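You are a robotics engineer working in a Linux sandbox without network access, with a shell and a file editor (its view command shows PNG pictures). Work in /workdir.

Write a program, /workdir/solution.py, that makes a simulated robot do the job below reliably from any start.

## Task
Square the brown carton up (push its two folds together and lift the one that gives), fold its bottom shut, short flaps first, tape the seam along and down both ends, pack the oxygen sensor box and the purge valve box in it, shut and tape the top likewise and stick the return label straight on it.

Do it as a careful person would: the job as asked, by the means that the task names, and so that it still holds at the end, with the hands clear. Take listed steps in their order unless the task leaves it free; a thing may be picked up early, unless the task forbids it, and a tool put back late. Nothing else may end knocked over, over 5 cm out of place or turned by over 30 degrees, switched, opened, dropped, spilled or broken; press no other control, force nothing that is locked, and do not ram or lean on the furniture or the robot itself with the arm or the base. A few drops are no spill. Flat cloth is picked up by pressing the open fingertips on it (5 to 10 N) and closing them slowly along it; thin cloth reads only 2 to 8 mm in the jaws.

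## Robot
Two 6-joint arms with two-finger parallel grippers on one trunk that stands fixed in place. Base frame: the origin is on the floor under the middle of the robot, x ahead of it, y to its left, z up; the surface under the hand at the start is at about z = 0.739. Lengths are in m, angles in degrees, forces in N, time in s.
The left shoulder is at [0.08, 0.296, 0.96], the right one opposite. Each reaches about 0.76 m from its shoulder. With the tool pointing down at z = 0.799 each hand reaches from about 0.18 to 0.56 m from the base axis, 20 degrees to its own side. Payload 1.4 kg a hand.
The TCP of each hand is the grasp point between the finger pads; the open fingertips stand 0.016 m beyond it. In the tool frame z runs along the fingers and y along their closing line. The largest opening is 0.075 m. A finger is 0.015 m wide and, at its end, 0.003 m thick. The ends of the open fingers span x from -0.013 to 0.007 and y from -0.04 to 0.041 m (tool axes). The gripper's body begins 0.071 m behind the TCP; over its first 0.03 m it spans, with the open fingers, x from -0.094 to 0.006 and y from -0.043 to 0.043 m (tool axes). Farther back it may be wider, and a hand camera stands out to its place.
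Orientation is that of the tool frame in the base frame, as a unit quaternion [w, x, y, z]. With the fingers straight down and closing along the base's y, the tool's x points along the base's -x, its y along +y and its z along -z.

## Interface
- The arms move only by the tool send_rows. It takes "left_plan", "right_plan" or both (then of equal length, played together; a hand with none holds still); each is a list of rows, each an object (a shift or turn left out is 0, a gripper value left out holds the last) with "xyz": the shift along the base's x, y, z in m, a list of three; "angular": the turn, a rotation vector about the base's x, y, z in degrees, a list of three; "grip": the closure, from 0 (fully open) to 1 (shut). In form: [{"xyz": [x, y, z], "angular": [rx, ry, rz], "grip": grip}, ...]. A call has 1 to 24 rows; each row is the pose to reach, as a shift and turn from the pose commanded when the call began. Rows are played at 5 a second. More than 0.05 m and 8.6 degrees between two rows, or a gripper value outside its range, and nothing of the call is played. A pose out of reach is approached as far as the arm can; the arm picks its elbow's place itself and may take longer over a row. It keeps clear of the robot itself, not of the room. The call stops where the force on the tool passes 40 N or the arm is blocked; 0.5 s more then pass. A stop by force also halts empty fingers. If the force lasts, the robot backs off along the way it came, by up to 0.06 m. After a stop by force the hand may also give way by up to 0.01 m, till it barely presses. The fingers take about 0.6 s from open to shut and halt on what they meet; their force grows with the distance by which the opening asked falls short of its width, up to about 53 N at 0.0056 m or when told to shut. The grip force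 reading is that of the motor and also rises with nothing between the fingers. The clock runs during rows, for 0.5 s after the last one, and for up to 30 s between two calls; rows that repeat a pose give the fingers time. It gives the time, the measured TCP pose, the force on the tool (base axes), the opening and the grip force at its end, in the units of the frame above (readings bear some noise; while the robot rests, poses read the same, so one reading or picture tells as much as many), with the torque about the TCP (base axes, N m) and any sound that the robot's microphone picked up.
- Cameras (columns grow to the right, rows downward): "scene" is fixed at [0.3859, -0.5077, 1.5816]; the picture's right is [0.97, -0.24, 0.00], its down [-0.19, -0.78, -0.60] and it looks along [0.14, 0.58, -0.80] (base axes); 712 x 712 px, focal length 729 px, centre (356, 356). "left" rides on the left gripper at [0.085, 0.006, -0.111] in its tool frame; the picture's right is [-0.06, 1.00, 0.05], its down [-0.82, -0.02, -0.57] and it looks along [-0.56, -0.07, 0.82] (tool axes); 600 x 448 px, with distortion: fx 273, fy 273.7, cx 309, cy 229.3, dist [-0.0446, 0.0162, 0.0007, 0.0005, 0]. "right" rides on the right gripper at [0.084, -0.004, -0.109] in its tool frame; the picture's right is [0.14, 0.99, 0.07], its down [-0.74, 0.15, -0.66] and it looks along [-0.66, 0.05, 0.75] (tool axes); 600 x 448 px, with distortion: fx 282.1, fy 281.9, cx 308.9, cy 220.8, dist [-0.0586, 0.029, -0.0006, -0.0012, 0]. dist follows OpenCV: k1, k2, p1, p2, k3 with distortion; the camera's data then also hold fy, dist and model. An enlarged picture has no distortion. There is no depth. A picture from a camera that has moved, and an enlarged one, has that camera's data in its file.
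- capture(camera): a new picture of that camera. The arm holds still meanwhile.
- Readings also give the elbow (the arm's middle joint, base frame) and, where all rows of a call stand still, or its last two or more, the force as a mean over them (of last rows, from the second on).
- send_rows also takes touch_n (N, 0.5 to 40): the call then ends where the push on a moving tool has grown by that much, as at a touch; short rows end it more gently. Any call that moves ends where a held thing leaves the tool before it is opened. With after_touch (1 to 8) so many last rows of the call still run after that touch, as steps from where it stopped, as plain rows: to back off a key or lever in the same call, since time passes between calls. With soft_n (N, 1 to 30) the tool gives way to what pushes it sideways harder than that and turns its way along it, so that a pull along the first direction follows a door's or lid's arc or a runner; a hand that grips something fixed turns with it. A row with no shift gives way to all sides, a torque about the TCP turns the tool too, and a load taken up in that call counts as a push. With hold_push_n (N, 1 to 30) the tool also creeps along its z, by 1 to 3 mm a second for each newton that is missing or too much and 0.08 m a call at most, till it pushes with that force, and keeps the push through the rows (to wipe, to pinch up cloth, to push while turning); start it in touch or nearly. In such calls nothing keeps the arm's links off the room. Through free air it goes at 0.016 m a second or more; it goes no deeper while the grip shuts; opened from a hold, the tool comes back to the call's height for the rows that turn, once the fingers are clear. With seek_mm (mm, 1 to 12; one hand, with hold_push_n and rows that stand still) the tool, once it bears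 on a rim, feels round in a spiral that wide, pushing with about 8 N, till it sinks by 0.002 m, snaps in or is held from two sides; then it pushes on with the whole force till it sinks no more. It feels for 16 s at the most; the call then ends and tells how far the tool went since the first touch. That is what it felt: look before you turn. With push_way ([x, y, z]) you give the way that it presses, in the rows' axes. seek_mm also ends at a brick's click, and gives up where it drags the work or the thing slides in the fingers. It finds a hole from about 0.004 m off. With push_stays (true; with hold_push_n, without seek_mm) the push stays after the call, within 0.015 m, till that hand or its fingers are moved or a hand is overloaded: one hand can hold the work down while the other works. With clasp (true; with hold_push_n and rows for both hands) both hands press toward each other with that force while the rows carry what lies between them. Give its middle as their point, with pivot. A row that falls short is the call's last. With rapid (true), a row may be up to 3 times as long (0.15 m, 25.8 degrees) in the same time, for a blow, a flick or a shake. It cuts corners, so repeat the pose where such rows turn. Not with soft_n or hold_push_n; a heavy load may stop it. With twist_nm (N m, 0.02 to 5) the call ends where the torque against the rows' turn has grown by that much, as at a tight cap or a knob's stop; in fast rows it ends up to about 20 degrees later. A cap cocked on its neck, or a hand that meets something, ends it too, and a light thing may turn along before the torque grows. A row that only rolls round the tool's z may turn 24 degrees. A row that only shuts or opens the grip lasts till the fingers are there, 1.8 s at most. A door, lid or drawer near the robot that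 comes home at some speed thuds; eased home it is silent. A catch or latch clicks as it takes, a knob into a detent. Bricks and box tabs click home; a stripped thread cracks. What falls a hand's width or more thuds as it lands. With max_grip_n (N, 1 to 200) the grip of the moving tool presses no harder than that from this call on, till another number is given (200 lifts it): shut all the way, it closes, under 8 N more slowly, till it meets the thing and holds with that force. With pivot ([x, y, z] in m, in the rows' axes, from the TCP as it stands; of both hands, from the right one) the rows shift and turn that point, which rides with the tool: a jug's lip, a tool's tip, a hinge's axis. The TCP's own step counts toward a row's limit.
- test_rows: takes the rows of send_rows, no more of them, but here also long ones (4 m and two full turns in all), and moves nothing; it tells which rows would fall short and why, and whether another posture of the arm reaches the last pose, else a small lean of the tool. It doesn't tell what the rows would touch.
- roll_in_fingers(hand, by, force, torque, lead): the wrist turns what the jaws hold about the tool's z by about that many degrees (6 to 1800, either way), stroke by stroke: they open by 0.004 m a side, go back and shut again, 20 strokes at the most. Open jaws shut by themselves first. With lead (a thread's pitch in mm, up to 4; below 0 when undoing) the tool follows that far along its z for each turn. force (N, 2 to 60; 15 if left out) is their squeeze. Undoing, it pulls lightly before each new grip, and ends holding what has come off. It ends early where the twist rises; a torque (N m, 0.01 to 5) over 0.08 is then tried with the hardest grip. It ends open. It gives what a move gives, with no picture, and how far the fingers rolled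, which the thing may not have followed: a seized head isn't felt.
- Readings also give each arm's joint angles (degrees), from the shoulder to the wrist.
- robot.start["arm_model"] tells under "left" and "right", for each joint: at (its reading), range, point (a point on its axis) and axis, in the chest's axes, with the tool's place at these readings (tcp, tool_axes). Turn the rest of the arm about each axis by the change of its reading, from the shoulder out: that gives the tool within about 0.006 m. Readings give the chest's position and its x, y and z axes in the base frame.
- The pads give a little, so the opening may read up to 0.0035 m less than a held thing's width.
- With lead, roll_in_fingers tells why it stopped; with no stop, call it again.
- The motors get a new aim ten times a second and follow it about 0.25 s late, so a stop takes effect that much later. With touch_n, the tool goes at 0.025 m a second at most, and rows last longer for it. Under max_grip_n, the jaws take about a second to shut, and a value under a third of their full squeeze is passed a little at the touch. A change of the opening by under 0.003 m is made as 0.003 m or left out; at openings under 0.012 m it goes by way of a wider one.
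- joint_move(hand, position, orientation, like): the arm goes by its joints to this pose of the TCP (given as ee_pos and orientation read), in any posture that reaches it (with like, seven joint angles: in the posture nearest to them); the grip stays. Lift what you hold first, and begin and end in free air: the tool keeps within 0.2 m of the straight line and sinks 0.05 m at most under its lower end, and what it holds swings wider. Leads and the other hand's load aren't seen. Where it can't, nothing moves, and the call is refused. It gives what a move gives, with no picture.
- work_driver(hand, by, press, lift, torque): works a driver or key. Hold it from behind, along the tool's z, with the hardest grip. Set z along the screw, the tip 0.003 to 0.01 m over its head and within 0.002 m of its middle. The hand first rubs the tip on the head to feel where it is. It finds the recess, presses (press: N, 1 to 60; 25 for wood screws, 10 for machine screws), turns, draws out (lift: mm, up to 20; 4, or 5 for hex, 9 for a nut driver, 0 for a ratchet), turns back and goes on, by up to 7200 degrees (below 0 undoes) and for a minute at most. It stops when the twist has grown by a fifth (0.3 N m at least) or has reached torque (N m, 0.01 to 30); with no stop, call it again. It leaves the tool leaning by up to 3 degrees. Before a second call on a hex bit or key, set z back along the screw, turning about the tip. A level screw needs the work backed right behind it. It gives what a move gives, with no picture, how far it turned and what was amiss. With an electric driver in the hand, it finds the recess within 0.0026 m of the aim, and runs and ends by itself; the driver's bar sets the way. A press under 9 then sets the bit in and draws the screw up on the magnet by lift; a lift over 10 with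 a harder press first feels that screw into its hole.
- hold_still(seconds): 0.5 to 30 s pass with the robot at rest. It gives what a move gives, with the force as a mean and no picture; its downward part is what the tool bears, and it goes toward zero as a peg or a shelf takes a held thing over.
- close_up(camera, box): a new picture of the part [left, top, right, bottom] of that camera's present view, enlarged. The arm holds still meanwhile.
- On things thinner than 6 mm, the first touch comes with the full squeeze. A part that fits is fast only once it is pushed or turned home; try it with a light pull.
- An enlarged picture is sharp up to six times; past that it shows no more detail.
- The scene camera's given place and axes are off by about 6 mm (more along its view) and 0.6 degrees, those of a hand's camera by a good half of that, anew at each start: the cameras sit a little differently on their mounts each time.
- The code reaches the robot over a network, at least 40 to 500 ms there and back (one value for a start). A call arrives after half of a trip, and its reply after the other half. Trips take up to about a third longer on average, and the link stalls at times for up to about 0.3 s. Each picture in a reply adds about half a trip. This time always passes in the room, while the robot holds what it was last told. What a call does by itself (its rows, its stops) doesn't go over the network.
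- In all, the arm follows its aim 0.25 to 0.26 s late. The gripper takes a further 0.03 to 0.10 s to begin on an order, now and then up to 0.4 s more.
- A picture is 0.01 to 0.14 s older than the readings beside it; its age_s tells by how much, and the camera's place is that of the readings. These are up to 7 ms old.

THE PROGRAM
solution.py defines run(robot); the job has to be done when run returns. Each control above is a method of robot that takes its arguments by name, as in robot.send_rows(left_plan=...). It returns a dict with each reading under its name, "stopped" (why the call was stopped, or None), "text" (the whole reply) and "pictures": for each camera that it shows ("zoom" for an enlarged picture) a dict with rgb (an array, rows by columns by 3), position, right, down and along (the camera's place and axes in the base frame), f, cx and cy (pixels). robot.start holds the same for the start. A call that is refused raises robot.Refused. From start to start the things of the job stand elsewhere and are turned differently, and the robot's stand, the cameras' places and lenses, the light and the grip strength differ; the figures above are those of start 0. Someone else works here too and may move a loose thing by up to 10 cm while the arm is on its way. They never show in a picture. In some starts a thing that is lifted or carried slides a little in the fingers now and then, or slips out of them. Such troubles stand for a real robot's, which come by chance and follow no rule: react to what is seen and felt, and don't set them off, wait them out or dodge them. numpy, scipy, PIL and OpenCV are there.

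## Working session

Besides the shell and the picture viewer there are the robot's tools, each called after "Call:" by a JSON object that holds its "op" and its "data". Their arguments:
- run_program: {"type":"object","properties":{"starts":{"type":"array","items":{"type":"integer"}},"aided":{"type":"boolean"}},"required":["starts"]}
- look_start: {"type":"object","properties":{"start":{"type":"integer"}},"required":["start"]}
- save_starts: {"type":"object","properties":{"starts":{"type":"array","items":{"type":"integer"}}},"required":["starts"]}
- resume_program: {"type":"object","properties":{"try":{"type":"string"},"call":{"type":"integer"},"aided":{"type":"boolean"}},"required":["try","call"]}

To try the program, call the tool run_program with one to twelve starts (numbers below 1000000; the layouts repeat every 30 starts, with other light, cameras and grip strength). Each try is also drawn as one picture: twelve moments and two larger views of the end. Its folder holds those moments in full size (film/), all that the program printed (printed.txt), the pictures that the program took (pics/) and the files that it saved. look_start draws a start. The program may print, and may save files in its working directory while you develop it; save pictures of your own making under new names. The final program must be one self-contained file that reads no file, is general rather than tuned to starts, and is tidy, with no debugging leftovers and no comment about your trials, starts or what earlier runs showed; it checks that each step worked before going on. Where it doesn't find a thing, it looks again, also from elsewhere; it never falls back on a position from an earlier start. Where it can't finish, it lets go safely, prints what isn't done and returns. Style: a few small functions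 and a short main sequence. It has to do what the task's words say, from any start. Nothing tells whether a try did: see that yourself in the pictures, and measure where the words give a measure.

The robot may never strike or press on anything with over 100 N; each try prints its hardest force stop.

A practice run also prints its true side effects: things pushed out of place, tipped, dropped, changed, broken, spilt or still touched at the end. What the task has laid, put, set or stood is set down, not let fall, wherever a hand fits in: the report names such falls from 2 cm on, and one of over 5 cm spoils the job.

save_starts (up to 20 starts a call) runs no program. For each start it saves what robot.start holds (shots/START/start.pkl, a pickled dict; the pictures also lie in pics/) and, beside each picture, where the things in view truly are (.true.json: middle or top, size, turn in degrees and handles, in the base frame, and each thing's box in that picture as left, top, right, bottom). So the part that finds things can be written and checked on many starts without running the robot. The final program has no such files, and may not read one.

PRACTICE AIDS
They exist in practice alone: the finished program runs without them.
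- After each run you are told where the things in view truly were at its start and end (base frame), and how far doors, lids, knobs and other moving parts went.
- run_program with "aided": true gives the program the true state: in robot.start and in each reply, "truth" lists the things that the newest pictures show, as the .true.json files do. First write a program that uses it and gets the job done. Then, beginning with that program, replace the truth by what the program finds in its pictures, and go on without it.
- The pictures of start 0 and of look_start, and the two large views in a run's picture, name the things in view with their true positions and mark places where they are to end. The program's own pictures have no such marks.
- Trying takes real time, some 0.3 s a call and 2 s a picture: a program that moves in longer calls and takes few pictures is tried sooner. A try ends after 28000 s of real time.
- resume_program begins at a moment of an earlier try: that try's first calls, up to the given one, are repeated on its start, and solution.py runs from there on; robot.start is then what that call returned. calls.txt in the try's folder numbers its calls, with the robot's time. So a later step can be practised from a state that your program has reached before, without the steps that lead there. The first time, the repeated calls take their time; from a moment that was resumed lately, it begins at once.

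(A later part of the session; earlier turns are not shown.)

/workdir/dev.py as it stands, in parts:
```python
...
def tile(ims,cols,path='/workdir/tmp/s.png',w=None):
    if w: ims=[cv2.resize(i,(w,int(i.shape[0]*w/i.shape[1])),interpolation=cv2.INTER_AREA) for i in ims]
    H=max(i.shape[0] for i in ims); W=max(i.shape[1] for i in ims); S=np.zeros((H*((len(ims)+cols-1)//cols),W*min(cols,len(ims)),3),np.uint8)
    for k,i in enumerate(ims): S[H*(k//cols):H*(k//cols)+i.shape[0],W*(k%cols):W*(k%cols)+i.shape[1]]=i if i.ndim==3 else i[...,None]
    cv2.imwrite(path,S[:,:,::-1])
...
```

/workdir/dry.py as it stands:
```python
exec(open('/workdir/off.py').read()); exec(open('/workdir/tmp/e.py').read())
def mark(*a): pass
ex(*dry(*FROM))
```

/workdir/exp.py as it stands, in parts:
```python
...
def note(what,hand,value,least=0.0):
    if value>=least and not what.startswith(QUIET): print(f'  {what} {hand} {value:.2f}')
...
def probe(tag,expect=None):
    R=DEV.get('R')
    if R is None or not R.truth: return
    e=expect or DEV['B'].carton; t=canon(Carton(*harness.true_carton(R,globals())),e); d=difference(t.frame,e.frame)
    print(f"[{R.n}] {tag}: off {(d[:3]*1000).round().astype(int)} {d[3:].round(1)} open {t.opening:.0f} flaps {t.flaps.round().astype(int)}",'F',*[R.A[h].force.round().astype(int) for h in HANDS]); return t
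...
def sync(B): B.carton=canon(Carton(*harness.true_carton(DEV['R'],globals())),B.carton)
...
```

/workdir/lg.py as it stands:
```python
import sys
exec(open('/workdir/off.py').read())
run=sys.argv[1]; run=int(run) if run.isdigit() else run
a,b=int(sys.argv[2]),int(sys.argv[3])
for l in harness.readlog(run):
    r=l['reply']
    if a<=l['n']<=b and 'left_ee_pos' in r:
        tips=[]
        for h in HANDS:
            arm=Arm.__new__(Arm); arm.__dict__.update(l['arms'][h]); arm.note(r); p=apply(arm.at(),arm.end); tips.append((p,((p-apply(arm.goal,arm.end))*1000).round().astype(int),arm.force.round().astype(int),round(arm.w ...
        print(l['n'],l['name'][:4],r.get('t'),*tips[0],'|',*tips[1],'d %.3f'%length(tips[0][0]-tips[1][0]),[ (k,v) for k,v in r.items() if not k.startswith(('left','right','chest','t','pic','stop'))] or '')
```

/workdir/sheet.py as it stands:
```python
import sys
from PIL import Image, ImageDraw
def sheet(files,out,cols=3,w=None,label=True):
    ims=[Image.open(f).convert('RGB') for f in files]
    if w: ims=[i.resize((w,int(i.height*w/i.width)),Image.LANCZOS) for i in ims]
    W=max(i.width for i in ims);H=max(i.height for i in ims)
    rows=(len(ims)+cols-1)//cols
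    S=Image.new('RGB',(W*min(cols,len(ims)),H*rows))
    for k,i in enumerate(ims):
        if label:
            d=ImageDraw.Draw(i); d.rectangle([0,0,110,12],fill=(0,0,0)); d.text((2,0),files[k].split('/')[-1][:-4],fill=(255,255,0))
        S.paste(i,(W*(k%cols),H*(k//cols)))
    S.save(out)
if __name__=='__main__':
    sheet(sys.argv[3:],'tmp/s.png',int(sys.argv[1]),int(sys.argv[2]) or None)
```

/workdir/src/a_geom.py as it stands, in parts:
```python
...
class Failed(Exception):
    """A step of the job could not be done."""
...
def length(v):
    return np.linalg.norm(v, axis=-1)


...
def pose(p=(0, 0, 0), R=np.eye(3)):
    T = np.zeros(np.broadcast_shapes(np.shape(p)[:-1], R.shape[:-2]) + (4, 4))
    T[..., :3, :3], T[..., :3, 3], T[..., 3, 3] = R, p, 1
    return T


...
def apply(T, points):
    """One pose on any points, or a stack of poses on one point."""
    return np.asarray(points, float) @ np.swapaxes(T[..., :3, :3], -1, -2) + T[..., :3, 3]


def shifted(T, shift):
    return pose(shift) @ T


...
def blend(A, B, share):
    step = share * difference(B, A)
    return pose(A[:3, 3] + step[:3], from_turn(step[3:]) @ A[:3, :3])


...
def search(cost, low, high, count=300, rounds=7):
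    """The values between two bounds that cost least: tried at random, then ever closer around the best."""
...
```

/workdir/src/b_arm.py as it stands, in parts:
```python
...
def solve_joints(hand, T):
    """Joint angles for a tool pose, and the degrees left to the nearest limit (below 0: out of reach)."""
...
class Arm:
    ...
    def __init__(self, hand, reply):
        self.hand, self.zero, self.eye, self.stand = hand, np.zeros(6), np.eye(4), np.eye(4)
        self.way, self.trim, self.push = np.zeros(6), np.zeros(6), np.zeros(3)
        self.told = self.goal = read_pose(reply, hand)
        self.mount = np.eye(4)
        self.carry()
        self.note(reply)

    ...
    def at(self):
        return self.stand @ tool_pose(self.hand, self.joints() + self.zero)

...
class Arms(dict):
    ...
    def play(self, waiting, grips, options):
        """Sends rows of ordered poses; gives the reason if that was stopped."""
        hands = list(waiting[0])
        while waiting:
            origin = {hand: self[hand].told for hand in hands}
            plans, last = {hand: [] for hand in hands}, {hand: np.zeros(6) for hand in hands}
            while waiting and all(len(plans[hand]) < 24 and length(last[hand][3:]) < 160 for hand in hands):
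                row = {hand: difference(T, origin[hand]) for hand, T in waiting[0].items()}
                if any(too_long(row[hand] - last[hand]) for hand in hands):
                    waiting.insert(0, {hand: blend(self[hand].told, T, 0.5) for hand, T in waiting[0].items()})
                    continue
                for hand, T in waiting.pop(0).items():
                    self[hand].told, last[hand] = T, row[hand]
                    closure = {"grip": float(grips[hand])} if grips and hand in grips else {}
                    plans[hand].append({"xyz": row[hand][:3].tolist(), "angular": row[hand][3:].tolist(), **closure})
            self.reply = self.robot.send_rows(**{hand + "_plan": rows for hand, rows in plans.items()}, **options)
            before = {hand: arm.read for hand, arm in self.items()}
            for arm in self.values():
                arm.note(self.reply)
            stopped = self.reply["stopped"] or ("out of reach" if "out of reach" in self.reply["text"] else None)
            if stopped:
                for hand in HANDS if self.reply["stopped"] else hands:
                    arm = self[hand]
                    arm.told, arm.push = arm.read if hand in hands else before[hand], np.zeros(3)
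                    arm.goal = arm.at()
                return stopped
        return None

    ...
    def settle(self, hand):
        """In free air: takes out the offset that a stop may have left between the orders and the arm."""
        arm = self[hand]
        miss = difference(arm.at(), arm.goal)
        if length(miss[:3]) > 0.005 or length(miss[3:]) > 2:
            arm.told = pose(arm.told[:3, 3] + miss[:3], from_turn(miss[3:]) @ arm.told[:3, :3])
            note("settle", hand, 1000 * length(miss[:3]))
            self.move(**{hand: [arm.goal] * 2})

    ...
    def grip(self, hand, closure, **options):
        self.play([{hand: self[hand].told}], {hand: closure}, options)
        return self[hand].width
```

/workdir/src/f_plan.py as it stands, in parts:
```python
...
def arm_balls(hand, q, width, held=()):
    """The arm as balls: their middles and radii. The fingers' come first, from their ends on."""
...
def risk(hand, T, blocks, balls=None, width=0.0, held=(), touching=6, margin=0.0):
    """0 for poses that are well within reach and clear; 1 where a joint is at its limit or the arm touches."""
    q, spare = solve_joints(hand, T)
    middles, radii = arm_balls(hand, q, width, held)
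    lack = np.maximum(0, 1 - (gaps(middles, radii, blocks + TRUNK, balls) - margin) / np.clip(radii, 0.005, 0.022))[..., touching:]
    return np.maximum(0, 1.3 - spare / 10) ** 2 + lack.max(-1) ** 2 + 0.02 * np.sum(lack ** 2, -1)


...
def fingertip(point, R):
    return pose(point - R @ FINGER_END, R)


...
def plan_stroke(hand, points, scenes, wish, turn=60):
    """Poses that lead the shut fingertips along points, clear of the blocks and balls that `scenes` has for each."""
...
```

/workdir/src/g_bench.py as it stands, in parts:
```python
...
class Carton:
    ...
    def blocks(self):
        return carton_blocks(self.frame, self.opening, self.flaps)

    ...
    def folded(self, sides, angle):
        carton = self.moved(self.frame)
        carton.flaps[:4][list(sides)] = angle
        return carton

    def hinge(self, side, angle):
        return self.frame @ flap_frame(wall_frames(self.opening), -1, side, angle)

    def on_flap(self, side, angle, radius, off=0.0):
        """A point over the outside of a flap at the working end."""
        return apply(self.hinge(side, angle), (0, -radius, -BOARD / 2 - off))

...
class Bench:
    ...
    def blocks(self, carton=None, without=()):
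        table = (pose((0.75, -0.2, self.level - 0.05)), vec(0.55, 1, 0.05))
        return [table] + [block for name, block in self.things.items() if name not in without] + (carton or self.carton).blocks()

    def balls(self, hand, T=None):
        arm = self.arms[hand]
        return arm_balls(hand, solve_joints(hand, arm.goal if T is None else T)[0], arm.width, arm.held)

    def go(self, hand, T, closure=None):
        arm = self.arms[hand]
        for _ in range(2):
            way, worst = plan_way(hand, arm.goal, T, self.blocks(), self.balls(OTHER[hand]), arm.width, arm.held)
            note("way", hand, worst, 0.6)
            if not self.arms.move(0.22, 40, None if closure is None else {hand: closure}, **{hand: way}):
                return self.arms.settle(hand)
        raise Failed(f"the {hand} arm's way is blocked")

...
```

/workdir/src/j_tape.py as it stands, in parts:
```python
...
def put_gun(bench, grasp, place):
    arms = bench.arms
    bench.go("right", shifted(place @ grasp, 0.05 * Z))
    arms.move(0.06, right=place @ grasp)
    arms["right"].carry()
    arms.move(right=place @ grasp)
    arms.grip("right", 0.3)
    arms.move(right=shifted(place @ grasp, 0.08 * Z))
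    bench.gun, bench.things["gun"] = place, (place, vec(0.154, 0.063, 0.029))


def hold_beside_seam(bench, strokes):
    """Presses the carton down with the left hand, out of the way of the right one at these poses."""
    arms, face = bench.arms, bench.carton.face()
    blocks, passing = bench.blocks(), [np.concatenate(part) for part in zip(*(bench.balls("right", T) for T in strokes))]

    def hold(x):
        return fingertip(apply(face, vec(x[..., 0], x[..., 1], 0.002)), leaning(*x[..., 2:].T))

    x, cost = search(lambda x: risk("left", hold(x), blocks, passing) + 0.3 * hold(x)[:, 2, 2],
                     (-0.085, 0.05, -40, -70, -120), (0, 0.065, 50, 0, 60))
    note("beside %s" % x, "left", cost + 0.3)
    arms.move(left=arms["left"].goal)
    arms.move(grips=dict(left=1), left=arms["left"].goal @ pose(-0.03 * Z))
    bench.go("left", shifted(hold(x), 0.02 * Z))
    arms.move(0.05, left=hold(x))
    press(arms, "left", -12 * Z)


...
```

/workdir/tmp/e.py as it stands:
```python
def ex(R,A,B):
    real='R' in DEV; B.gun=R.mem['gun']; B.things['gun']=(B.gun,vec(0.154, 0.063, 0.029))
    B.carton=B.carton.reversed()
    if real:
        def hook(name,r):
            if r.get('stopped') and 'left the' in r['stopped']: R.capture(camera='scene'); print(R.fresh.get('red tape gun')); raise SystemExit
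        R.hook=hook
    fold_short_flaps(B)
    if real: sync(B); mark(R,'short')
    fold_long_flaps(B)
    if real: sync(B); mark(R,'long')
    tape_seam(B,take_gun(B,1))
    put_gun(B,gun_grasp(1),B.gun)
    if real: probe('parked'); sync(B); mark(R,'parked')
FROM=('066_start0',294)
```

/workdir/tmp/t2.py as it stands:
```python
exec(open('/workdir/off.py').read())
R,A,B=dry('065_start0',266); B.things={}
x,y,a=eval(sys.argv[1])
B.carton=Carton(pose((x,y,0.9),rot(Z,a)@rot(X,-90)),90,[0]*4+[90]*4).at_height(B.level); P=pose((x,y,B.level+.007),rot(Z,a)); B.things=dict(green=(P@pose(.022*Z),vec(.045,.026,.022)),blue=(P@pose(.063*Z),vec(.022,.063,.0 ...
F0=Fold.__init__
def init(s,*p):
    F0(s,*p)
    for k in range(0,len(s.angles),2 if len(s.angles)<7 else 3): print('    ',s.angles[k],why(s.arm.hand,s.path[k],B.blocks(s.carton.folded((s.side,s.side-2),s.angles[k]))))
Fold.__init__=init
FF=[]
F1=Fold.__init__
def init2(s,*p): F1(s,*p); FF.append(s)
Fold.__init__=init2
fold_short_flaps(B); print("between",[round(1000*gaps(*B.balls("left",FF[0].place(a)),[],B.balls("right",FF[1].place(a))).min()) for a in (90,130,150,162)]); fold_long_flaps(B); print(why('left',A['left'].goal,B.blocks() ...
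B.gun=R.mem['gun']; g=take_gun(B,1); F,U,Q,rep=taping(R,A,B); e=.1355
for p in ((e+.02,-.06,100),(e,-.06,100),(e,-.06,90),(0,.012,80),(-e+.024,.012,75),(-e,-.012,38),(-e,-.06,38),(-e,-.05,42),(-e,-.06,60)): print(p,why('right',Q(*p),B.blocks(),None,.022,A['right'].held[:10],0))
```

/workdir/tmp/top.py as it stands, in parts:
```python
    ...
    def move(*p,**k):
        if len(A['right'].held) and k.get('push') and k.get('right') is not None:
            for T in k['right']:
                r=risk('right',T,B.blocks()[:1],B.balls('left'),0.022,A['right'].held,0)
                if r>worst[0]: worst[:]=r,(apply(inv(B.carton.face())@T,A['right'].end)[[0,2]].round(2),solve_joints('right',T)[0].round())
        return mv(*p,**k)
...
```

```bash
cd /workdir && python3 lg.py 67 302 370 | cut -d' ' -f1,4- | sed 's/ 0.0 |/ |/; s/ d 0.*//; s/  */ /g'
```

```text
302 [0.331 0.067 0.9 ] [ 0 1 -1] [-3 3 -1] | [ 0.438 -0.122 0.886] [-1 3 1] [0 1 3] 0.003
303 [0.333 0.063 0.9 ] [ 0 2 -1] [-2 3 0] | [ 0.438 -0.122 0.886] [-1 2 0] [-2 -1 2] 0.003
304 [0.336 0.057 0.901] [1 0 0] [-5 5 -2] | [ 0.437 -0.12 0.886] [-2 6 0] [2 1 4] 0.003
305 [0.342 0.045 0.901] [ 2 -2 2] [-4 5 1] | [ 0.438 -0.121 0.886] [-2 8 1] [3 3 3] 0.003
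306 [0.345 0.04 0.895] [ 1 0 -1] [-4 6 1] | [ 0.438 -0.122 0.886] [-2 9 1] [2 1 5] 0.003
307 [0.349 0.033 0.891] [ 0 2 -1] [-6 6 2] | [ 0.438 -0.122 0.886] [-2 10 1] [3 0 3] 0.003
308 [0.354 0.025 0.884] [ 0 1 -1] [-3 4 1] | [ 0.439 -0.124 0.886] [-2 10 1] [2 2 3] 0.003
309 [0.358 0.019 0.876] [ 3 -3 2] [1 0 4] | [ 0.439 -0.124 0.886] [-1 10 1] [2 2 3] 0.003
310 [0.361 0.014 0.868] [ 8 -9 5] [-3 1 5] | [ 0.439 -0.124 0.886] [-1 10 1] [3 2 3] 0.003
311 [0.361 0.014 0.867] [ 11 -15 7] [ 2 -3 4] | [ 0.439 -0.124 0.886] [-1 10 1] [3 2 3] 0.003
312 [0.359 0.017 0.867] [ 13 -18 10] [ 2 -3 3] | [ 0.439 -0.124 0.886] [-1 11 1] [3 1 3] 0.003
313 [0.357 0.02 0.865] [ 14 -18 10] [ 3 -3 3] | [ 0.439 -0.124 0.886] [-1 11 1] [4 3 3] 0.003
314 [0.357 0.02 0.858] [ 16 -21 13] [1 0 5] | [ 0.439 -0.125 0.887] [ 0 10 1] [4 3 2] 0.003
315 [0.355 0.024 0.851] [ 17 -23 16] [ 1 -2 6] | [ 0.44 -0.126 0.887] [1 9 1] [4 2 2] 0.003
317 [0.355 0.024 0.851] [ 17 -23 16] [ 2 -3 6] | [ 0.44 -0.126 0.886] [1 9 1] [4 4 0] 0.003
318 [0.355 0.024 0.85 ] [ 17 -23 16] [ 3 -2 6] | [ 0.441 -0.129 0.888] [3 6 3] [2 2 0] 0.038
319 [0.355 0.024 0.85 ] [ 17 -23 16] [ 2 -2 6] | [ 0.439 -0.125 0.94 ] [-1 1 0] [-1 -1 -2] 0.037
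320 [0.354 0.024 0.85 ] [ 17 -23 15] [ 3 -2 6] | [ 0.469 -0.164 0.912] [ 1 11 11] [-3 0 -1] 0.0
321 [0.354 0.024 0.85 ] [ 17 -23 15] [ 2 -3 6] | [ 0.47 -0.175 0.902] [2 1 2] [3 0 1] 0.0
322 [0.354 0.024 0.85 ] [ 17 -23 15] [ 2 -3 5] | [ 0.45 -0.145 0.901] [0 0 1] [4 1 1] 0.0
323 [0.355 0.024 0.848] [ 17 -23 14] [ 0 -2 6] | [ 0.441 -0.132 0.9 ] [-7 10 0] [ 5 -1 2] 0.0
324 [0.346 0.036 0.848] [ 19 -25 13] [ 3 -4 5] | [ 0.44 -0.134 0.899] [-12 13 0] [-4 0 -1] 0.0
325 [0.341 0.043 0.848] [ 19 -24 13] [ 2 -3 6] | [ 0.444 -0.137 0.898] [-13 14 -2] [-4 -1 -2] 0.0
326 [0.338 0.047 0.848] [ 18 -23 13] [ 3 -2 4] | [ 0.444 -0.135 0.899] [-13 15 -1] [-1 0 1] 0.0
327 [0.336 0.049 0.846] [ 17 -21 12] [ 1 -2 5] | [ 0.443 -0.131 0.892] [-10 11 -4] [8 0 1] 0.0
328 [0.336 0.049 0.847] [ 16 -20 12] [-2 1 7] | [ 0.44 -0.124 0.889] [-6 7 -3] [ 5 -1 2] 0.0
329 [0.336 0.049 0.847] [ 15 -19 12] [-1 1 7] | [ 0.436 -0.118 0.885] [-3 2 1] [ 7 -2 3] 0.0
330 [0.336 0.049 0.847] [ 15 -17 12] [-2 1 6] | [ 0.433 -0.113 0.881] [-3 2 0] [ 5 -2 4] 0.0
331 [0.336 0.049 0.847] [ 14 -16 12] [-1 1 7] | [ 0.428 -0.106 0.873] [-2 2 2] [ 3 -1 5] 0.0
332 [0.337 0.049 0.846] [ 14 -15 12] [0 0 8] | [ 0.424 -0.099 0.863] [-3 2 3] [2 0 6] 0.0
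333 [0.336 0.049 0.846] [ 13 -14 11] [-2 1 8] | [ 0.421 -0.095 0.851] [-4 4 3] [2 0 6] 0.0
335 [0.343 0.037 0.837] [-23 34 -10] [-4 6 5] | [ 0.422 -0.096 0.851] [-4 3 3] [ 1 -1 5] 0.0
336 [0.346 0.033 0.828] [-4 9 0] [ 0 -1 6] | [ 0.421 -0.095 0.842] [-5 3 2] [-1 -1 5] 0.0
337 [0.354 0.02 0.828] [-8 14 -9] [-3 4 3] | [ 0.421 -0.094 0.84 ] [-5 4 0] [-2 -1 4] 0.0
338 [0.361 0.009 0.834] [ -9 14 -12] [-3 3 2] | [ 0.421 -0.095 0.841] [-5 4 -1] [0 0 3] 0.0
339 [0.364 0.004 0.838] [ -9 13 -12] [-4 4 1] | [ 0.421 -0.095 0.841] [-5 4 -2] [-2 0 2] 0.0
340 [0.365 0.003 0.836] [-10 14 -12] [-4 3 1] | [ 0.421 -0.095 0.837] [-5 4 -1] [0 1 4] 0.0
341 [0.365 0.004 0.828] [-11 14 -10] [-2 1 3] | [ 0.422 -0.095 0.825] [-5 3 -2] [-2 1 4] 0.0
342 [0.364 0.006 0.816] [-12 15 -9] [-1 1 4] | [ 0.425 -0.1 0.815] [-3 0 -1] [-1 0 3] 0.0
343 [0.366 0.007 0.805] [-8 13 -9] [-2 1 2] | [ 0.425 -0.103 0.803] [-4 -1 -2] [1 1 4] 0.0
344 [0.362 0.01 0.797] [-7 10 -6] [ 1 -1 4] | [ 0.427 -0.109 0.792] [-5 -2 -4] [-2 0 3] 0.0
345 [0.356 0.019 0.788] [-8 10 -5] [-1 0 3] | [ 0.432 -0.114 0.787] [-4 -3 -2] [0 2 3] 0.0
346 [0.353 0.027 0.781] [-7 10 -4] [0 0 2] | [ 0.437 -0.123 0.778] [-3 -4 -3] [-3 1 2] 0.0
347 [0.349 0.036 0.777] [-5 9 -2] [-2 1 2] | [ 0.442 -0.131 0.775] [-4 -4 -1] [-4 2 1] 0.0
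349 [0.353 0.025 0.89 ] [ 1 -2 1] [ 2 -2 0] | [ 0.437 -0.121 0.888] [ 1 -1 -1] [ 2 1 -2] 0.0
352 [0.353 0.025 0.89 ] [ 1 -2 1] [ 2 -2 0] | [ 0.437 -0.121 0.889] [ 1 -1 -1] [ 1 1 -2] 0.0
353 [0.353 0.025 0.89 ] [ 1 -2 1] [ 2 -3 1] | [ 0.289 -0.108 0.905] [0 0 1] [ 2 -1 0] 0.0
354 [0.46 0.007 0.949] [2 0 2] [-6 2 -2] 0.034 | [ 0.288 -0.108 0.905] [0 0 1] [2 0 1] 0.0
355 [0.459 0.008 0.899] [1 1 1] [ 4 -2 1] 0.034 | [ 0.288 -0.108 0.905] [0 0 1] [ 2 -1 0] 0.0
356 [0.459 0.008 0.899] [1 1 1] [ 3 -2 1] 0.003 | [ 0.288 -0.108 0.905] [0 0 1] [2 0 2] 0.0
357 [0.458 0.01 0.9 ] [ 1 -1 2] [ 1 -2 2] 0.003 | [ 0.288 -0.108 0.905] [0 0 1] [2 0 0] 0.0
359 [0.458 0.01 0.9 ] [ 1 -1 2] [ 4 -3 2] 0.003 | [ 0.309 -0.094 0.903] [ 0 -1 -1] [-2 -1 -1] 0.0
360 [0.456 0.009 0.899] [-1 -1 1] [ 1 -1 2] 0.003 | [ 0.313 -0.091 0.905] [ 0 -1 0] [-4 -4 -1] 0.0
361 [0.456 0.01 0.899] [-1 -1 1] [3 0 0] 0.003 | [ 0.317 -0.089 0.904] [ 1 -1 1] [-4 -3 1] 0.0
362 [0.457 0.01 0.899] [-1 -1 1] [2 5 0] 0.003 | [ 0.324 -0.085 0.898] [ 0 -4 -4] [-7 -5 1] 0.0
363 [0.46 0.013 0.899] [3 2 1] [5 3 0] 0.003 | [ 0.327 -0.081 0.89 ] [ -7 -7 -12] [-8 -5 -1] 0.0
364 [0.462 0.014 0.899] [6 4 2] [10 2 2] 0.003 | [ 0.327 -0.08 0.89 ] [-10 -9 -18] [-6 -4 0] 0.0
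365 [0.461 0.014 0.899] [9 6 1] [10 0 3] 0.003 | [ 0.328 -0.08 0.891] [-14 -11 -23] [-9 -5 -1] 0.0
366 [0.46 0.013 0.899] [11 8 1] [10 2 3] 0.003 | [ 0.328 -0.08 0.891] [-16 -14 -28] [-8 -5 1] 0.0
367 [0.459 0.013 0.899] [12 10 1] [12 2 3] 0.003 | [ 0.33 -0.08 0.893] [-18 -16 -32] [-8 -6 -1] 0.0
368 [0.461 0.015 0.899] [15 13 1] [ 7 5 -1] 0.003 | [ 0.337 -0.076 0.89 ] [-21 -19 -35] [-11 -9 2] 0.0
369 [0.461 0.014 0.899] [18 15 1] [9 5 1] 0.003 | [ 0.338 -0.075 0.89 ] [-23 -22 -39] [-8 -8 2] 0.0
370 [0.46 0.013 0.899] [20 16 1] [9 5 2] 0.003 | [ 0.338 -0.075 0.89 ] [-24 -24 -42] [-8 -6 2] 0.0
```

View /workdir/runs/067_start0/film.png

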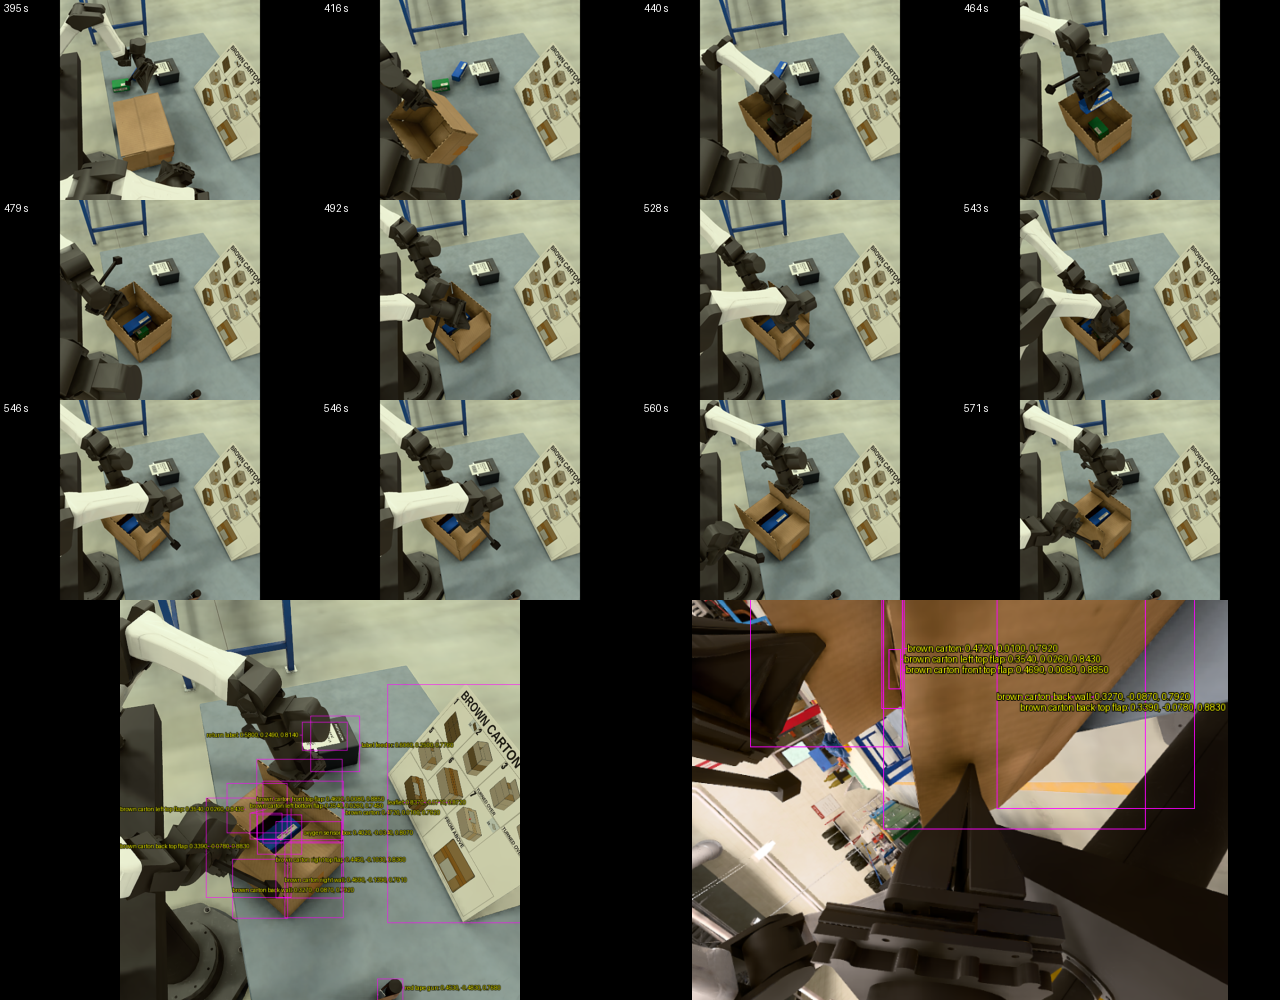

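```bash
cd /workdir && cat > src/i_flaps.py <<'E'


# --------------------------------------------------------- folding the flaps

PUSH_RADIUS, PUSH_OFF = 0.066, 0.005


class Fold:
    """One hand's way over the outside of a flap, clear of the other hand's fold or else within its own half."""

    def __init__(self, bench, hand, side, last, torque, beside=None, ending=None):
        self.hand, self.side, self.torque = hand, side, torque
        self.carton, self.angles = Carton(bench.carton.frame, 90, bench.carton.flaps), np.linspace(0, last, round(last / 18) + 1)
        outward = -self.carton.hinge(side, 0)[:3, 2]

        def wish(T, k):
            middles, radii = arm_balls(hand, solve_joints(hand, T)[0], 0.0)
            own_half = np.min(((middles - self.carton.frame[:3, 3]) @ outward - radii)[..., :41], -1)
            return np.maximum(0, 0.6 - own_half / 0.015) ** 2 + (ending(T) if ending and self.angles[k] == last else 0)

        scenes = [(bench.blocks(self.carton.folded((side, side - 2), angle)),
                   beside and bench.balls(beside.hand, beside.place(angle), beside.place(max(angle, 82)))) for angle in self.angles]
        self.path, cost = plan_stroke(hand, [self.carton.on_flap(side, a, PUSH_RADIUS, PUSH_OFF) for a in self.angles], scenes, wish)
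        note("fold", hand, cost, 0.6)

    def place(self, angle, radius=PUSH_RADIUS, off=PUSH_OFF):
        step = np.clip(angle / self.angles[1], 0, len(self.path) - 1.001)
        lean = blend(self.path[int(step)], self.path[int(step) + 1], step % 1)[:3, :3]
        return fingertip(self.carton.on_flap(self.side, angle, radius, off), lean)

    def push(self, angle, radius=PUSH_RADIUS):
        return min(1, angle / 14) * self.torque / radius * self.carton.hinge(self.side, angle - 4)[:3, 2]


def bend(arms, folds, first, last, radius=PUSH_RADIUS, down=0.0, against=1.0):
    """Leads fingertips round their creases, making up for what the arms give; a hand with no flap bears against the push."""
    angles = np.r_[first + 4, np.linspace(first + 8, last, int((last - first) / 9))]
    lead = {hand: apply(arm.goal, FINGER_END) - arm.tip() for hand, arm in arms.items()}
    places = {hand: shifted(arm.goal, -lead[hand]) for hand, arm in arms.items()}
    for angle, now in zip(angles, np.interp(angles, (last - 40, last), (PUSH_RADIUS, radius))):
        places.update({fold.hand: fold.place(angle, now) for fold in folds})
        pushes = {fold.hand: fold.push(angle, now) for fold in folds}
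        bearing = {hand: -against * pushes[OTHER[hand]] * (1, 1, 0) - down * Z for hand in HANDS if hand not in pushes}
        for _ in range(5):
            arms.move(0.06, push=pushes | bearing, **{hand: shifted(T, lead[hand]) for hand, T in places.items()})
            misses = {hand: (apply(T, FINGER_END) - arms[hand].tip()) * (1, 1, hand in pushes) for hand, T in places.items()}
            for hand, miss in misses.items():
                lead[hand] += 0.6 * miss
            note("bend %.0f %s %s" % (angle, *(np.ravel([1000 * m[h] for h in HANDS]).astype(int) for m in (misses, lead))), "", 0)
            if max(length(miss) for miss in misses.values()) < 0.008:
                break
        if max(length(shift) for shift in lead.values()) > 0.045:
            raise Failed("a flap did not fold")


def plan_brace(bench, fold, tilt, beside):
    """Poses that pinch a flap from above, square the carton by it and tilt it in, which keeps the carton square."""
    square = fold.carton.folded([fold.side], tilt)

    def poses(x):
        grasp = fingertip(-0.06 * Y, aim(x[..., :1] * X + Y, np.sign(x[..., 1:]) * X))
        return [carton.hinge(fold.side, angle) @ shifted(grasp, -off * Y)
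                for carton, angle, off in ((bench.carton, 0, 0.05), (bench.carton, 0, 0), (square, tilt, 0), (square, tilt / 2, 0.05))]

    def cost(x):
        return x[:, 0] ** 2 + sum(risk(fold.hand, T, *scene, 0.03, (), 12) for T, scene in zip(poses(x), scenes))

    scenes = [(bench.blocks(), None)] * 2 + [(bench.blocks(square), beside), ([], beside)]
    x, worst = search(cost, (-1.2, -1), (1.2, 1), 40, 3)
    note("brace %s" % x, fold.hand, worst, 0.5)
    return poses(x)


def fold_braced(bench, first, second, target, radius, down, tilt):
    """Folds the first flap while the other hand holds the carton by the second one, then the second one."""
    arms, one, two = bench.arms, first.hand, second.hand
    brace = plan_brace(bench, second, tilt, bench.balls(one, first.place(target, radius)))
    bench.go(one, first.place(0, off=0.03), 1)
    bench.go(two, brace[0], 0.55)
    arms.move(0.1, **{two: brace[1]})
    print("pinch", arms.grip(two, 1))
    arms.move(0.05, 25, push={two: -2 * Z}, **{two: brace[2]})
    probe("braced")
    arms.move(0.06, **{one: first.place(0)})
    bend(arms, [first], 0, target, radius, down=2)
    probe("first")
    arms.move(push={one: first.push(target, radius) * down}, **{hand: arms[hand].goal for hand in HANDS})
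    arms.grip(two, 0.5)
    arms.move(**{two: brace[3]})
    bench.carton = first.carton.folded([first.side], target).folded([second.side], 0.4 * tilt)
    bench.go(two, second.place(0, off=0.025), 1)
    arms.move(0.06, **{two: second.place(0.4 * tilt)})
    bend(arms, [second], 0.4 * tilt, target, down=down * first.torque / radius, against=0.6)
    probe("second")


def fold_short_flaps(bench):
    """Bends them all the way in, so that they spring back to level."""
    arms = bench.arms
    left = Fold(bench, "left", LEFT, 170, 0.27)
    right = Fold(bench, "right", RIGHT, 170, 0.27, left)
    fold_braced(bench, left, right, 82, 0.038, 1, 32)
    arms.move(0.05, push=dict(left=left.push(85)), left=[left.place(60), left.place(82)])
    bend(arms, [left, right], 85, 163)
    probe("bent")
    arms.move(0.03, push={fold.hand: 1.4 * fold.push(172) for fold in (left, right)},
              **{fold.hand: [fold.place(175)] * 3 for fold in (left, right)})
    probe("spread %.4f" % length(arms["left"].tip() - arms["right"].tip()))
    arms.move(0.1, **{fold.hand: [fold.place(angle) for angle in (150, 125, 100, 70, 40)] for fold in (left, right)})
    bench.carton = bench.carton.folded((LEFT, RIGHT), 90)
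    probe("short")


def fold_long_flaps(bench):
    """Folds them and leaves the left hand on them, a finger on either side of the seam."""
    arms, face = bench.arms, bench.carton.face()

    def hold(across, tilt):
        return face @ fingertip(vec(0, across, PUSH_OFF), rot(X, -tilt) @ aim(X - Z, -X))

    left = Fold(bench, "left", BACK, 90, 0.45, None, lambda T: np.sum((T - hold(0.02, 20))[:, :3, :3] ** 2, (1, 2)))
    holding = arm_balls("left", solve_joints("left", hold(0, 0))[0], 0.03)
    right = Fold(bench, "right", FRONT, 90, 0.45, left, lambda T: risk("right", T, [], holding))
    fold_braced(bench, right, left, 90, PUSH_RADIUS, 2, 0)
    force = left.torque / PUSH_RADIUS
    bench.carton = bench.carton.folded(range(4), 90)
    arms.move(0.03, push=dict(left=-force * Z), left=hold(0.016, 8))
    arms.move(0.08, push=dict(left=-force * Z), grips=dict(left=0.6), left=hold(0, 8))
    arms.move(0.02, 15, push=dict(left=-1.7 * force * Z), left=hold(0, 0), right=right.place(90))
    arms.move(right=right.place(90) @ pose(-0.06 * Z))
    probe("held")
E
python3 - <<'E'
s=open('/workdir/src/g_bench.py').read()
a=s.index("    def balls(self"); b=s.index("    def go(self")
s=s[:a]+'''    def balls(self, hand, *poses):
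        """The arm with what it holds, where it is or at all of these poses."""
        arm = self.arms[hand]
        middles, radii = arm_balls(hand, solve_joints(hand, np.array(poses or [arm.goal]))[0], arm.width, arm.held)
        return middles.reshape(-1, 3), np.tile(radii, len(middles))

'''+s[b:]
open('/workdir/src/g_bench.py','w').write(s)
s=open('/workdir/src/j_tape.py').read()
s=s.replace('[np.concatenate(part) for part in zip(*(bench.balls("right", T) for T in strokes))]','bench.balls("right", *strokes)')
open('/workdir/src/j_tape.py','w').write(s)
s=open('/workdir/src/i_flaps.py').read()
s=s.replace('''    arms = bench.arms
    left = Fold(bench, "left", LEFT''','''    arms = bench.arms
    arms.grip("left", 1)
    left = Fold(bench, "left", LEFT''')
open('/workdir/src/i_flaps.py','w').write(s)
E
sed -i 's/s.arm.hand/s.hand/' tmp/t2.py; python3 tmp/t2.py ".40,-.04,-63" | grep -v way | head -26
```

```text
  fold left 0.31
     0.0 [-37   5 116  33   8  24] spare 55 
     56.66666666666667 [-41  17 107  29   6  20] spare 59 
     113.33333333333334 [-42  26 109  19   6  20] spare 66 
     170.0 [-44  42  92  44  -4  18] spare 44 fing-things 8
  fold right 0.85
     0.0 [  13   31   80   69  -29 -105] spare 13 
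     56.66666666666667 [ 21  29  89  57 -28 -96] spare 22 
     113.33333333333334 [ 24  33  98  43 -27 -94] spare 24 
     170.0 [ 27  38  99  36  -5 -88] spare 30 fing-things 2
  brace [ 0.979 -0.989] right 1.15
pinch 0.0
between [22, 20, 19, 15]
  fold left 0.03
     0.0 [-22  45  66  46  46  25] spare 25 
     36.0 [-26  38  81  35  44  21] spare 42 
     72.0 [-29  36  91  24  43  18] spare 45 
  fold right -0.00
     0.0 [ 54 -18 161 -15  11 -93] spare 14 
     36.0 [ 49  -6 155 -22   8 -96] spare 20 
     72.0 [ 47   7 152 -32   6 -97] spare 21 
  brace [-0.496  0.362] left 0.27
pinch 0.0
[-41  25 113  -1  16  16] spare 62 
gun width 0.0
(0.1555, -0.06, 100) [ -3  13 145 -61 -31   7] spare 27 
```

```bash
cd /workdir && sed -i 's/ + 0.02 \* np.sum(lack \*\* 2, -1)$/ + 0.02 * (np.sum(lack ** 2, -1) + (q[..., 5] \/ 100) ** 2)/' src/f_plan.py && python3 dry.py | grep -v way
```

```text
  fold left 0.30
  fold right 1.05
  brace [ 0.877 -1.   ] right 0.85
pinch 0.0
  fold left 0.03
  fold right 0.00
  brace [-0.483  0.344] left 0.24
pinch 0.0
gun width 0.0
  beside [ -0.085   0.065  -0.794 -37.992 -45.482] left 0.07
```

Call:
{"op": "resume_program", "data": {"try": "066_start0", "call": 294, "aided": true}}

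```text
start 0: the program crashed; ended at 583 s after 88 calls; force stops 0; side effects: ship carton back top is still touched; ship carton front top is still touched; picture: runs/068_start0/film.png
truly, at the start (base frame, m): brown carton middle [0.465, -0.003, 0.741], turned -92.0 degrees; oxygen sensor box middle [0.473, 0.309, 0.757], turned 55.0 degrees; brown carton inside top [0.42, -0.001, 0.827], turned -92.0 degrees; purge valve box middle [0.351, 0.18, 0.76], turned -25.0 degrees; return label middle [0.58, 0.249, 0.814], turned -88.0 degrees; brown carton front bottom flap middle [0.371, 0.001, 0.741], turned to 0.0 degrees (shut 90.0, open 0.0); brown carton left bottom flap middle [0.376, 0.036, 0.748], turned to 0.0 degrees (shut 90.0, open 0.0); brown carton back bottom flap middle [0.364, -0.168, 0.751], turned to 0.0 degrees (shut 90.0, open 0.0); brown carton right bottom flap middle [0.366, -0.204, 0.744], turned to -0.0 degrees (shut 90.0, open 0.0); brown carton left wall middle [0.466, 0.033, 0.748], turned to 2.0 degrees (shut 90.0, open 0.0); brown carton back wall middle [0.458, -0.172, 0.751], turned to 178.0 degrees (shut 90.0, open 0.0); brown carton right wall middle [0.456, -0.208, 0.744], turned to 2.0 degrees (shut 90.0, open 0.0); brown carton left top flap middle [0.556, 0.029, 0.748], turned to 0.0 degrees (shut 90.0, open 0.0); brown carton front top flap middle [0.558, -0.006, 0.741], turned to 0.0 degrees (shut 90.0, open 0.0); brown carton back top flap middle [0.551, -0.176, 0.751], turned to 0.0 degrees (shut 90.0, open 0.0); label feeder middle [0.606, 0.25, 0.776], turned -88.0 degrees
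truly, at the end (base frame, m): brown carton middle [0.473, -0.002, 0.791], turned -59.0 degrees; oxygen sensor box middle [0.4, -0.04, 0.807], turned 29.0 degrees; purge valve box middle [0.4, -0.041, 0.767], turned -61.0 degrees; return label middle [0.58, 0.249, 0.814], turned -88.0 degrees; brown carton back top flap middle [0.358, -0.064, 0.842], turned to 90.4 degrees (shut 90.0, open 0.0); brown carton front top flap middle [0.472, -0.002, 0.885], turned to 0.3 degrees (shut 90.0, open 0.0); brown carton back wall middle [0.321, -0.087, 0.791], turned to 87.9 degrees (shut 90.0, open 0.0); brown carton right top flap middle [0.44, -0.111, 0.831], turned to 99.4 degrees (shut 90.0, open 0.0); brown carton left top flap middle [0.354, 0.022, 0.833], turned to 96.3 degrees (shut 90.0, open 0.0); brown carton back bottom flap middle [0.358, -0.064, 0.741], turned to 90.0 degrees (shut 90.0, open 0.0); brown carton right wall middle [0.46, -0.148, 0.791], turned to 92.1 degrees (shut 90.0, open 0.0); brown carton right bottom flap middle [0.439, -0.111, 0.744], turned to 89.7 degrees (shut 90.0, open 0.0); brown carton front bottom flap middle [0.436, -0.024, 0.741], turned to 90.0 degrees (shut 90.0, open 0.0); brown carton left bottom flap middle [0.355, 0.022, 0.744], turned to 89.7 degrees (shut 90.0, open 0.0); brown carton left wall middle [0.333, 0.06, 0.791], turned to 92.1 degrees (shut 90.0, open 0.0); label feeder middle [0.606, 0.25, 0.776], turned -88.0 degrees
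truly, parts that move: brown carton front bottom flap turns from 90 (shut) to 0 (open) degrees: 0 at the start, 0 to 90.2 on the way, 90 at the end; brown carton left bottom flap turns from 90 (shut) to 0 (open) degrees: 0 at the start, 0 to 89.9 on the way, 89.7 at the end; brown carton back bottom flap turns from 90 (shut) to 0 (open) degrees: 0 at the start, 0 to 90.2 on the way, 90 at the end; brown carton right bottom flap turns from 90 (shut) to 0 (open) degrees: -0 at the start, -0 to 89.9 on the way, 89.7 at the end; brown carton left wall turns from 90 (shut) to 0 (open) degrees: 2 at the start, 2 to 92.1 on the way, 92.1 at the end; brown carton back wall turns from 90 (shut) to 0 (open) degrees: 178 at the start, 87.9 to 178 on the way, 87.9 at the end; brown carton right wall turns from 90 (shut) to 0 (open) degrees: 2 at the start, 2 to 92.1 on the way, 92.1 at the end; brown carton left top flap turns from 90 (shut) to 0 (open) degrees: 0 at the start, 0 to 172 on the way, 96.3 at the end
  fold right 1.05
  brace [ 0.909 -0.952] right 0.95
pinch 0.0027
[302] braced: off [-6  1  0] [ 0.1 -0.1  2.6] open 88 flaps [ 1 30  0  3 90 90 90 90] F [-2  2 -1] [ 0 -1  4]
[317] first: off [-6  1  0] [ 0.1 -0.1  3. ] open 88 flaps [ 1 30  0 74 90 90 90 90] F [ 1 -4  7] [2 2 3]
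[333] second: off [-8  6  0] [ 0.1 -0.   4.2] open 88 flaps [ 1 75  0 92 90 90 90 90] F [-1  0  4] [0 0 5]
[344] bent: off [-8  4  0] [-0.  -0.1  4.1] open 88 flaps [  1 170   0 155  90  90  90  90] F [0 0 1] [-3  1  1]
[346] spread 0.2123: off [-7  4  0] [ 0.  -0.   4.2] open 88 flaps [  1 172   0 172  90  90  90  90] F [ 3 -5  1] [-4  8  8]
[348] short: off [-5  2  0] [-0.1 -0.   3.1] open 88 flaps [ 1 99  0 96 90 90 90 90] F [ 3 -3  1] [ 1  1 -1]
MARK short 350
pinch 0.0027
[356] braced: off [0 0 1] [-0.3 -0.3  0.1] open 88 flaps [ 0 99  0 96 90 90 90 90] F [0 1 0] [0 0 0]
[371] first: off [5 8 0] [ 0.2 -0.  -0.2] open 88 flaps [90 99  2 96 90 90 90 90] F [4 1 1] [0 0 6]
  settle left 24.19
Traceback (most recent call last):
  File "solution.py", line 4, in run
    ex(*resume(robot,*FROM))
    ~~^^^^^^^^^^^^^^^^^^^^^^
  File "<string>", line 10, in ex
  File "/workdir/src/i_flaps.py", line 125, in fold_long_flaps
    fold_braced(bench, right, left, 90, PUSH_RADIUS, 2, 0)
    ~~~~~~~~~~~^^^^^^^^^^^^^^^^^^^^^^^^^^^^^^^^^^^^^^^^^^^
  File "/workdir/src/i_flaps.py", line 93, in fold_braced
    bend(arms, [second], 0.4 * tilt, target, down=down * first.torque / radius, against=0.6)
    ~~~~^^^^^^^^^^^^^^^^^^^^^^^^^^^^^^^^^^^^^^^^^^^^^^^^^^^^^^^^^^^^^^^^^^^^^^^^^^^^^^^^^^^^
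  File "/workdir/src/i_flaps.py", line 53, in bend
    raise Failed("a flap did not fold")
<run_path>.Failed: a flap did not fold
```

```bash
cd /workdir && python3 lg.py 68 357 382 | cut -d' ' -f1,4- | sed 's/ 0.0 |/ |/; s/ d 0.*//; s/  */ /g'; python3 sheet.py 3 420 $(ls runs/068_start0/film/* | tail -3)
```

```text
357 [0.463 0.001 0.898] [ 1 -2 1] [ 0 -2 -1] 0.003 | [ 0.31 -0.095 0.903] [-1 0 -1] [-2 -1 0] 0.0
358 [0.46 0. 0.898] [-2 -2 0] [-2 2 1] 0.003 | [ 0.317 -0.092 0.906] [2 0 0] [-4 -2 0] 0.0
359 [ 0.46 -0. 0.898] [-3 -3 0] [-5 6 -1] 0.003 | [ 0.322 -0.09 0.909] [ 5 -1 5] [-5 -2 1] 0.0
360 [ 0.46 -0.001 0.898] [-5 -5 0] [0 5 0] 0.003 | [ 0.33 -0.085 0.906] [ 7 -1 6] [-7 -4 2] 0.0
361 [ 0.463 -0. 0.898] [-3 -5 0] [-1 5 0] 0.003 | [ 0.329 -0.079 0.894] [-1 -1 -2] [-7 -4 2] 0.0
362 [0.464 0. 0.898] [-3 -6 0] [ 8 -1 4] 0.003 | [ 0.33 -0.079 0.893] [-4 -2 -6] [-5 -1 -2] 0.0
363 [0.464 0.001 0.898] [-2 -5 0] [6 0 2] 0.003 | [ 0.331 -0.08 0.894] [-6 -2 -9] [-8 -3 -1] 0.0
364 [0.465 0.004 0.898] [ 0 -2 0] [6 0 2] 0.003 | [ 0.34 -0.075 0.892] [ -8 -3 -11] [-8 -6 3] 0.0
365 [0.466 0.006 0.898] [2 1 0] [5 5 0] 0.003 | [ 0.347 -0.07 0.887] [-10 -4 -12] [-9 -4 4] 0.0
366 [0.466 0.005 0.898] [4 4 1] [9 0 2] 0.003 | [ 0.355 -0.065 0.881] [-11 -3 -13] [-6 -4 5] 0.0
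367 [0.467 0.004 0.898] [7 5 0] [6 2 3] 0.003 | [ 0.365 -0.06 0.876] [ -8 -2 -11] [-4 -3 6] 0.0
368 [0.466 0.004 0.898] [9 7 0] [6 2 1] 0.003 | [ 0.371 -0.057 0.869] [-5 -2 -7] [-3 -2 4] 0.0
369 [0.466 0.004 0.897] [10 9 0] [0 5 0] 0.003 | [ 0.372 -0.058 0.857] [-4 -3 -7] [-2 0 7] 0.0
370 [0.465 0.004 0.898] [11 11 0] [4 1 1] 0.003 | [ 0.371 -0.056 0.844] [-5 -3 -8] [0 0 6] 0.0
372 [0.466 0.004 0.898] [12 11 0] [0 3 0] 0.003 | [ 0.372 -0.056 0.843] [ -5 -3 -10] [ 0 0 13] 0.0
373 [ 0.456 -0.005 0.898] [3 2 0] [ 6 -3 0] 0.037 | [ 0.372 -0.056 0.843] [ -5 -3 -10] [-1 0 12] 0.0
374 [0.462 0.002 0.952] [ 0 -1 5] [-6 3 -2] 0.037 | [ 0.372 -0.056 0.843] [ -5 -3 -10] [ 0 -1 12] 0.0
375 [0.479 0.004 0.925] [ -6 -13 21] [-6 0 2] | [ 0.372 -0.056 0.843] [ -5 -3 -10] [ 1 0 12] 0.0
376 [0.484 0.008 0.922] [-1 -9 19] [-6 0 6] | [ 0.372 -0.056 0.843] [ -5 -3 -10] [ 1 0 11] 0.0
377 [0.477 0.003 0.923] [ 9 -3 20] [3 0 8] | [ 0.372 -0.056 0.843] [ -5 -3 -10] [ 0 1 13] 0.0
378 [ 0.464 -0.004 0.918] [ 10 -10 34] [ 4 1 11] | [ 0.372 -0.056 0.843] [ -5 -3 -10] [ 0 0 11] 0.0
379 [ 0.464 -0.004 0.917] [ 9 -15 41] [-2 1 12] | [ 0.372 -0.056 0.843] [ -5 -3 -10] [ 0 -1 11] 0.0
380 [ 0.464 -0.004 0.917] [ 9 -20 49] [ 0 1 15] | [ 0.372 -0.056 0.843] [ -5 -3 -10] [ 0 0 11] 0.0
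381 [ 0.464 -0.004 0.917] [ 9 -25 56] [-1 1 16] | [ 0.372 -0.056 0.843] [ -5 -3 -10] [ 1 0 11] 0.0
382 [ 0.465 -0.003 0.917] [ 10 -28 64] [-3 0 17] | [ 0.372 -0.056 0.843] [ -4 -3 -10] [ 0 0 12] 0.0
```

View /workdir/tmp/s.png

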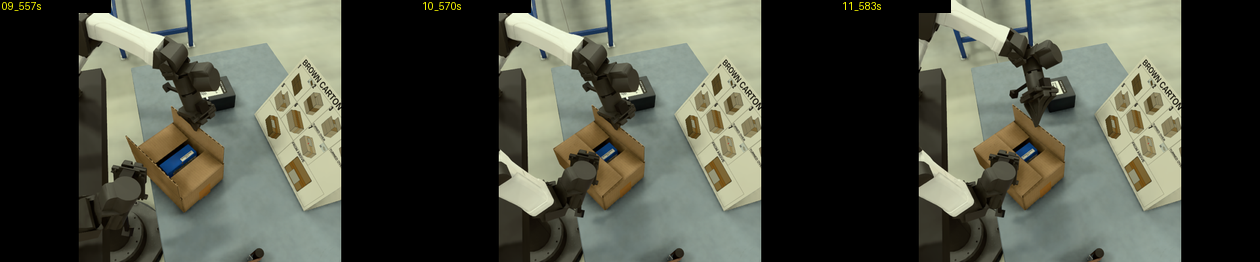

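```bash
cd /workdir && python3 - <<'E'
s=open('/workdir/src/i_flaps.py').read()
s=s.replace('''    bench.go(one, first.place(0, off=0.03), 1)
''','''    first.approach(bench)
''').replace('''    bench.go(two, second.place(0, off=0.025), 1)
''','''    second.approach(bench)
''').replace('''    def push(self, angle''','''    def approach(self, bench):
        bench.go(self.hand, self.place(0, FLAP + 0.02, 0.035), 1)
        bench.arms.move(0.1, **{self.hand: self.place(0, off=0.03)})

    def push(self, angle''')
open('/workdir/src/i_flaps.py','w').write(s)
s=open('/workdir/src/b_arm.py').read()
s=s.replace('''        if length(miss[:3]) > 0.005 or length(miss[3:]) > 2:
''','''        if arm.unsure:
            arm.unsure = False
''').replace("                    arm.goal = arm.at()\n","                    arm.goal, arm.unsure = arm.at(), True\n").replace("        self.mount = np.eye(4)\n","        self.mount, self.unsure = np.eye(4), False\n")
open('/workdir/src/b_arm.py','w').write(s)
s=open('tmp/e.py').read()
s=s.replace("""    fold_short_flaps(B)
    if real: sync(B); mark(R,'short')
""","").replace("('066_start0',294)","('068_start0',350)")
open('tmp/e.py','w').write(s)
E
python3 dry.py | grep -v "way.* 0.0"
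```

```text
  fold left 0.03
  fold right 0.00
  brace [-0.436  0.509] left 0.19
pinch 0.0
gun width 0.0
  beside [ -0.082   0.065   2.268 -37.178 -40.867] left 0.06
```

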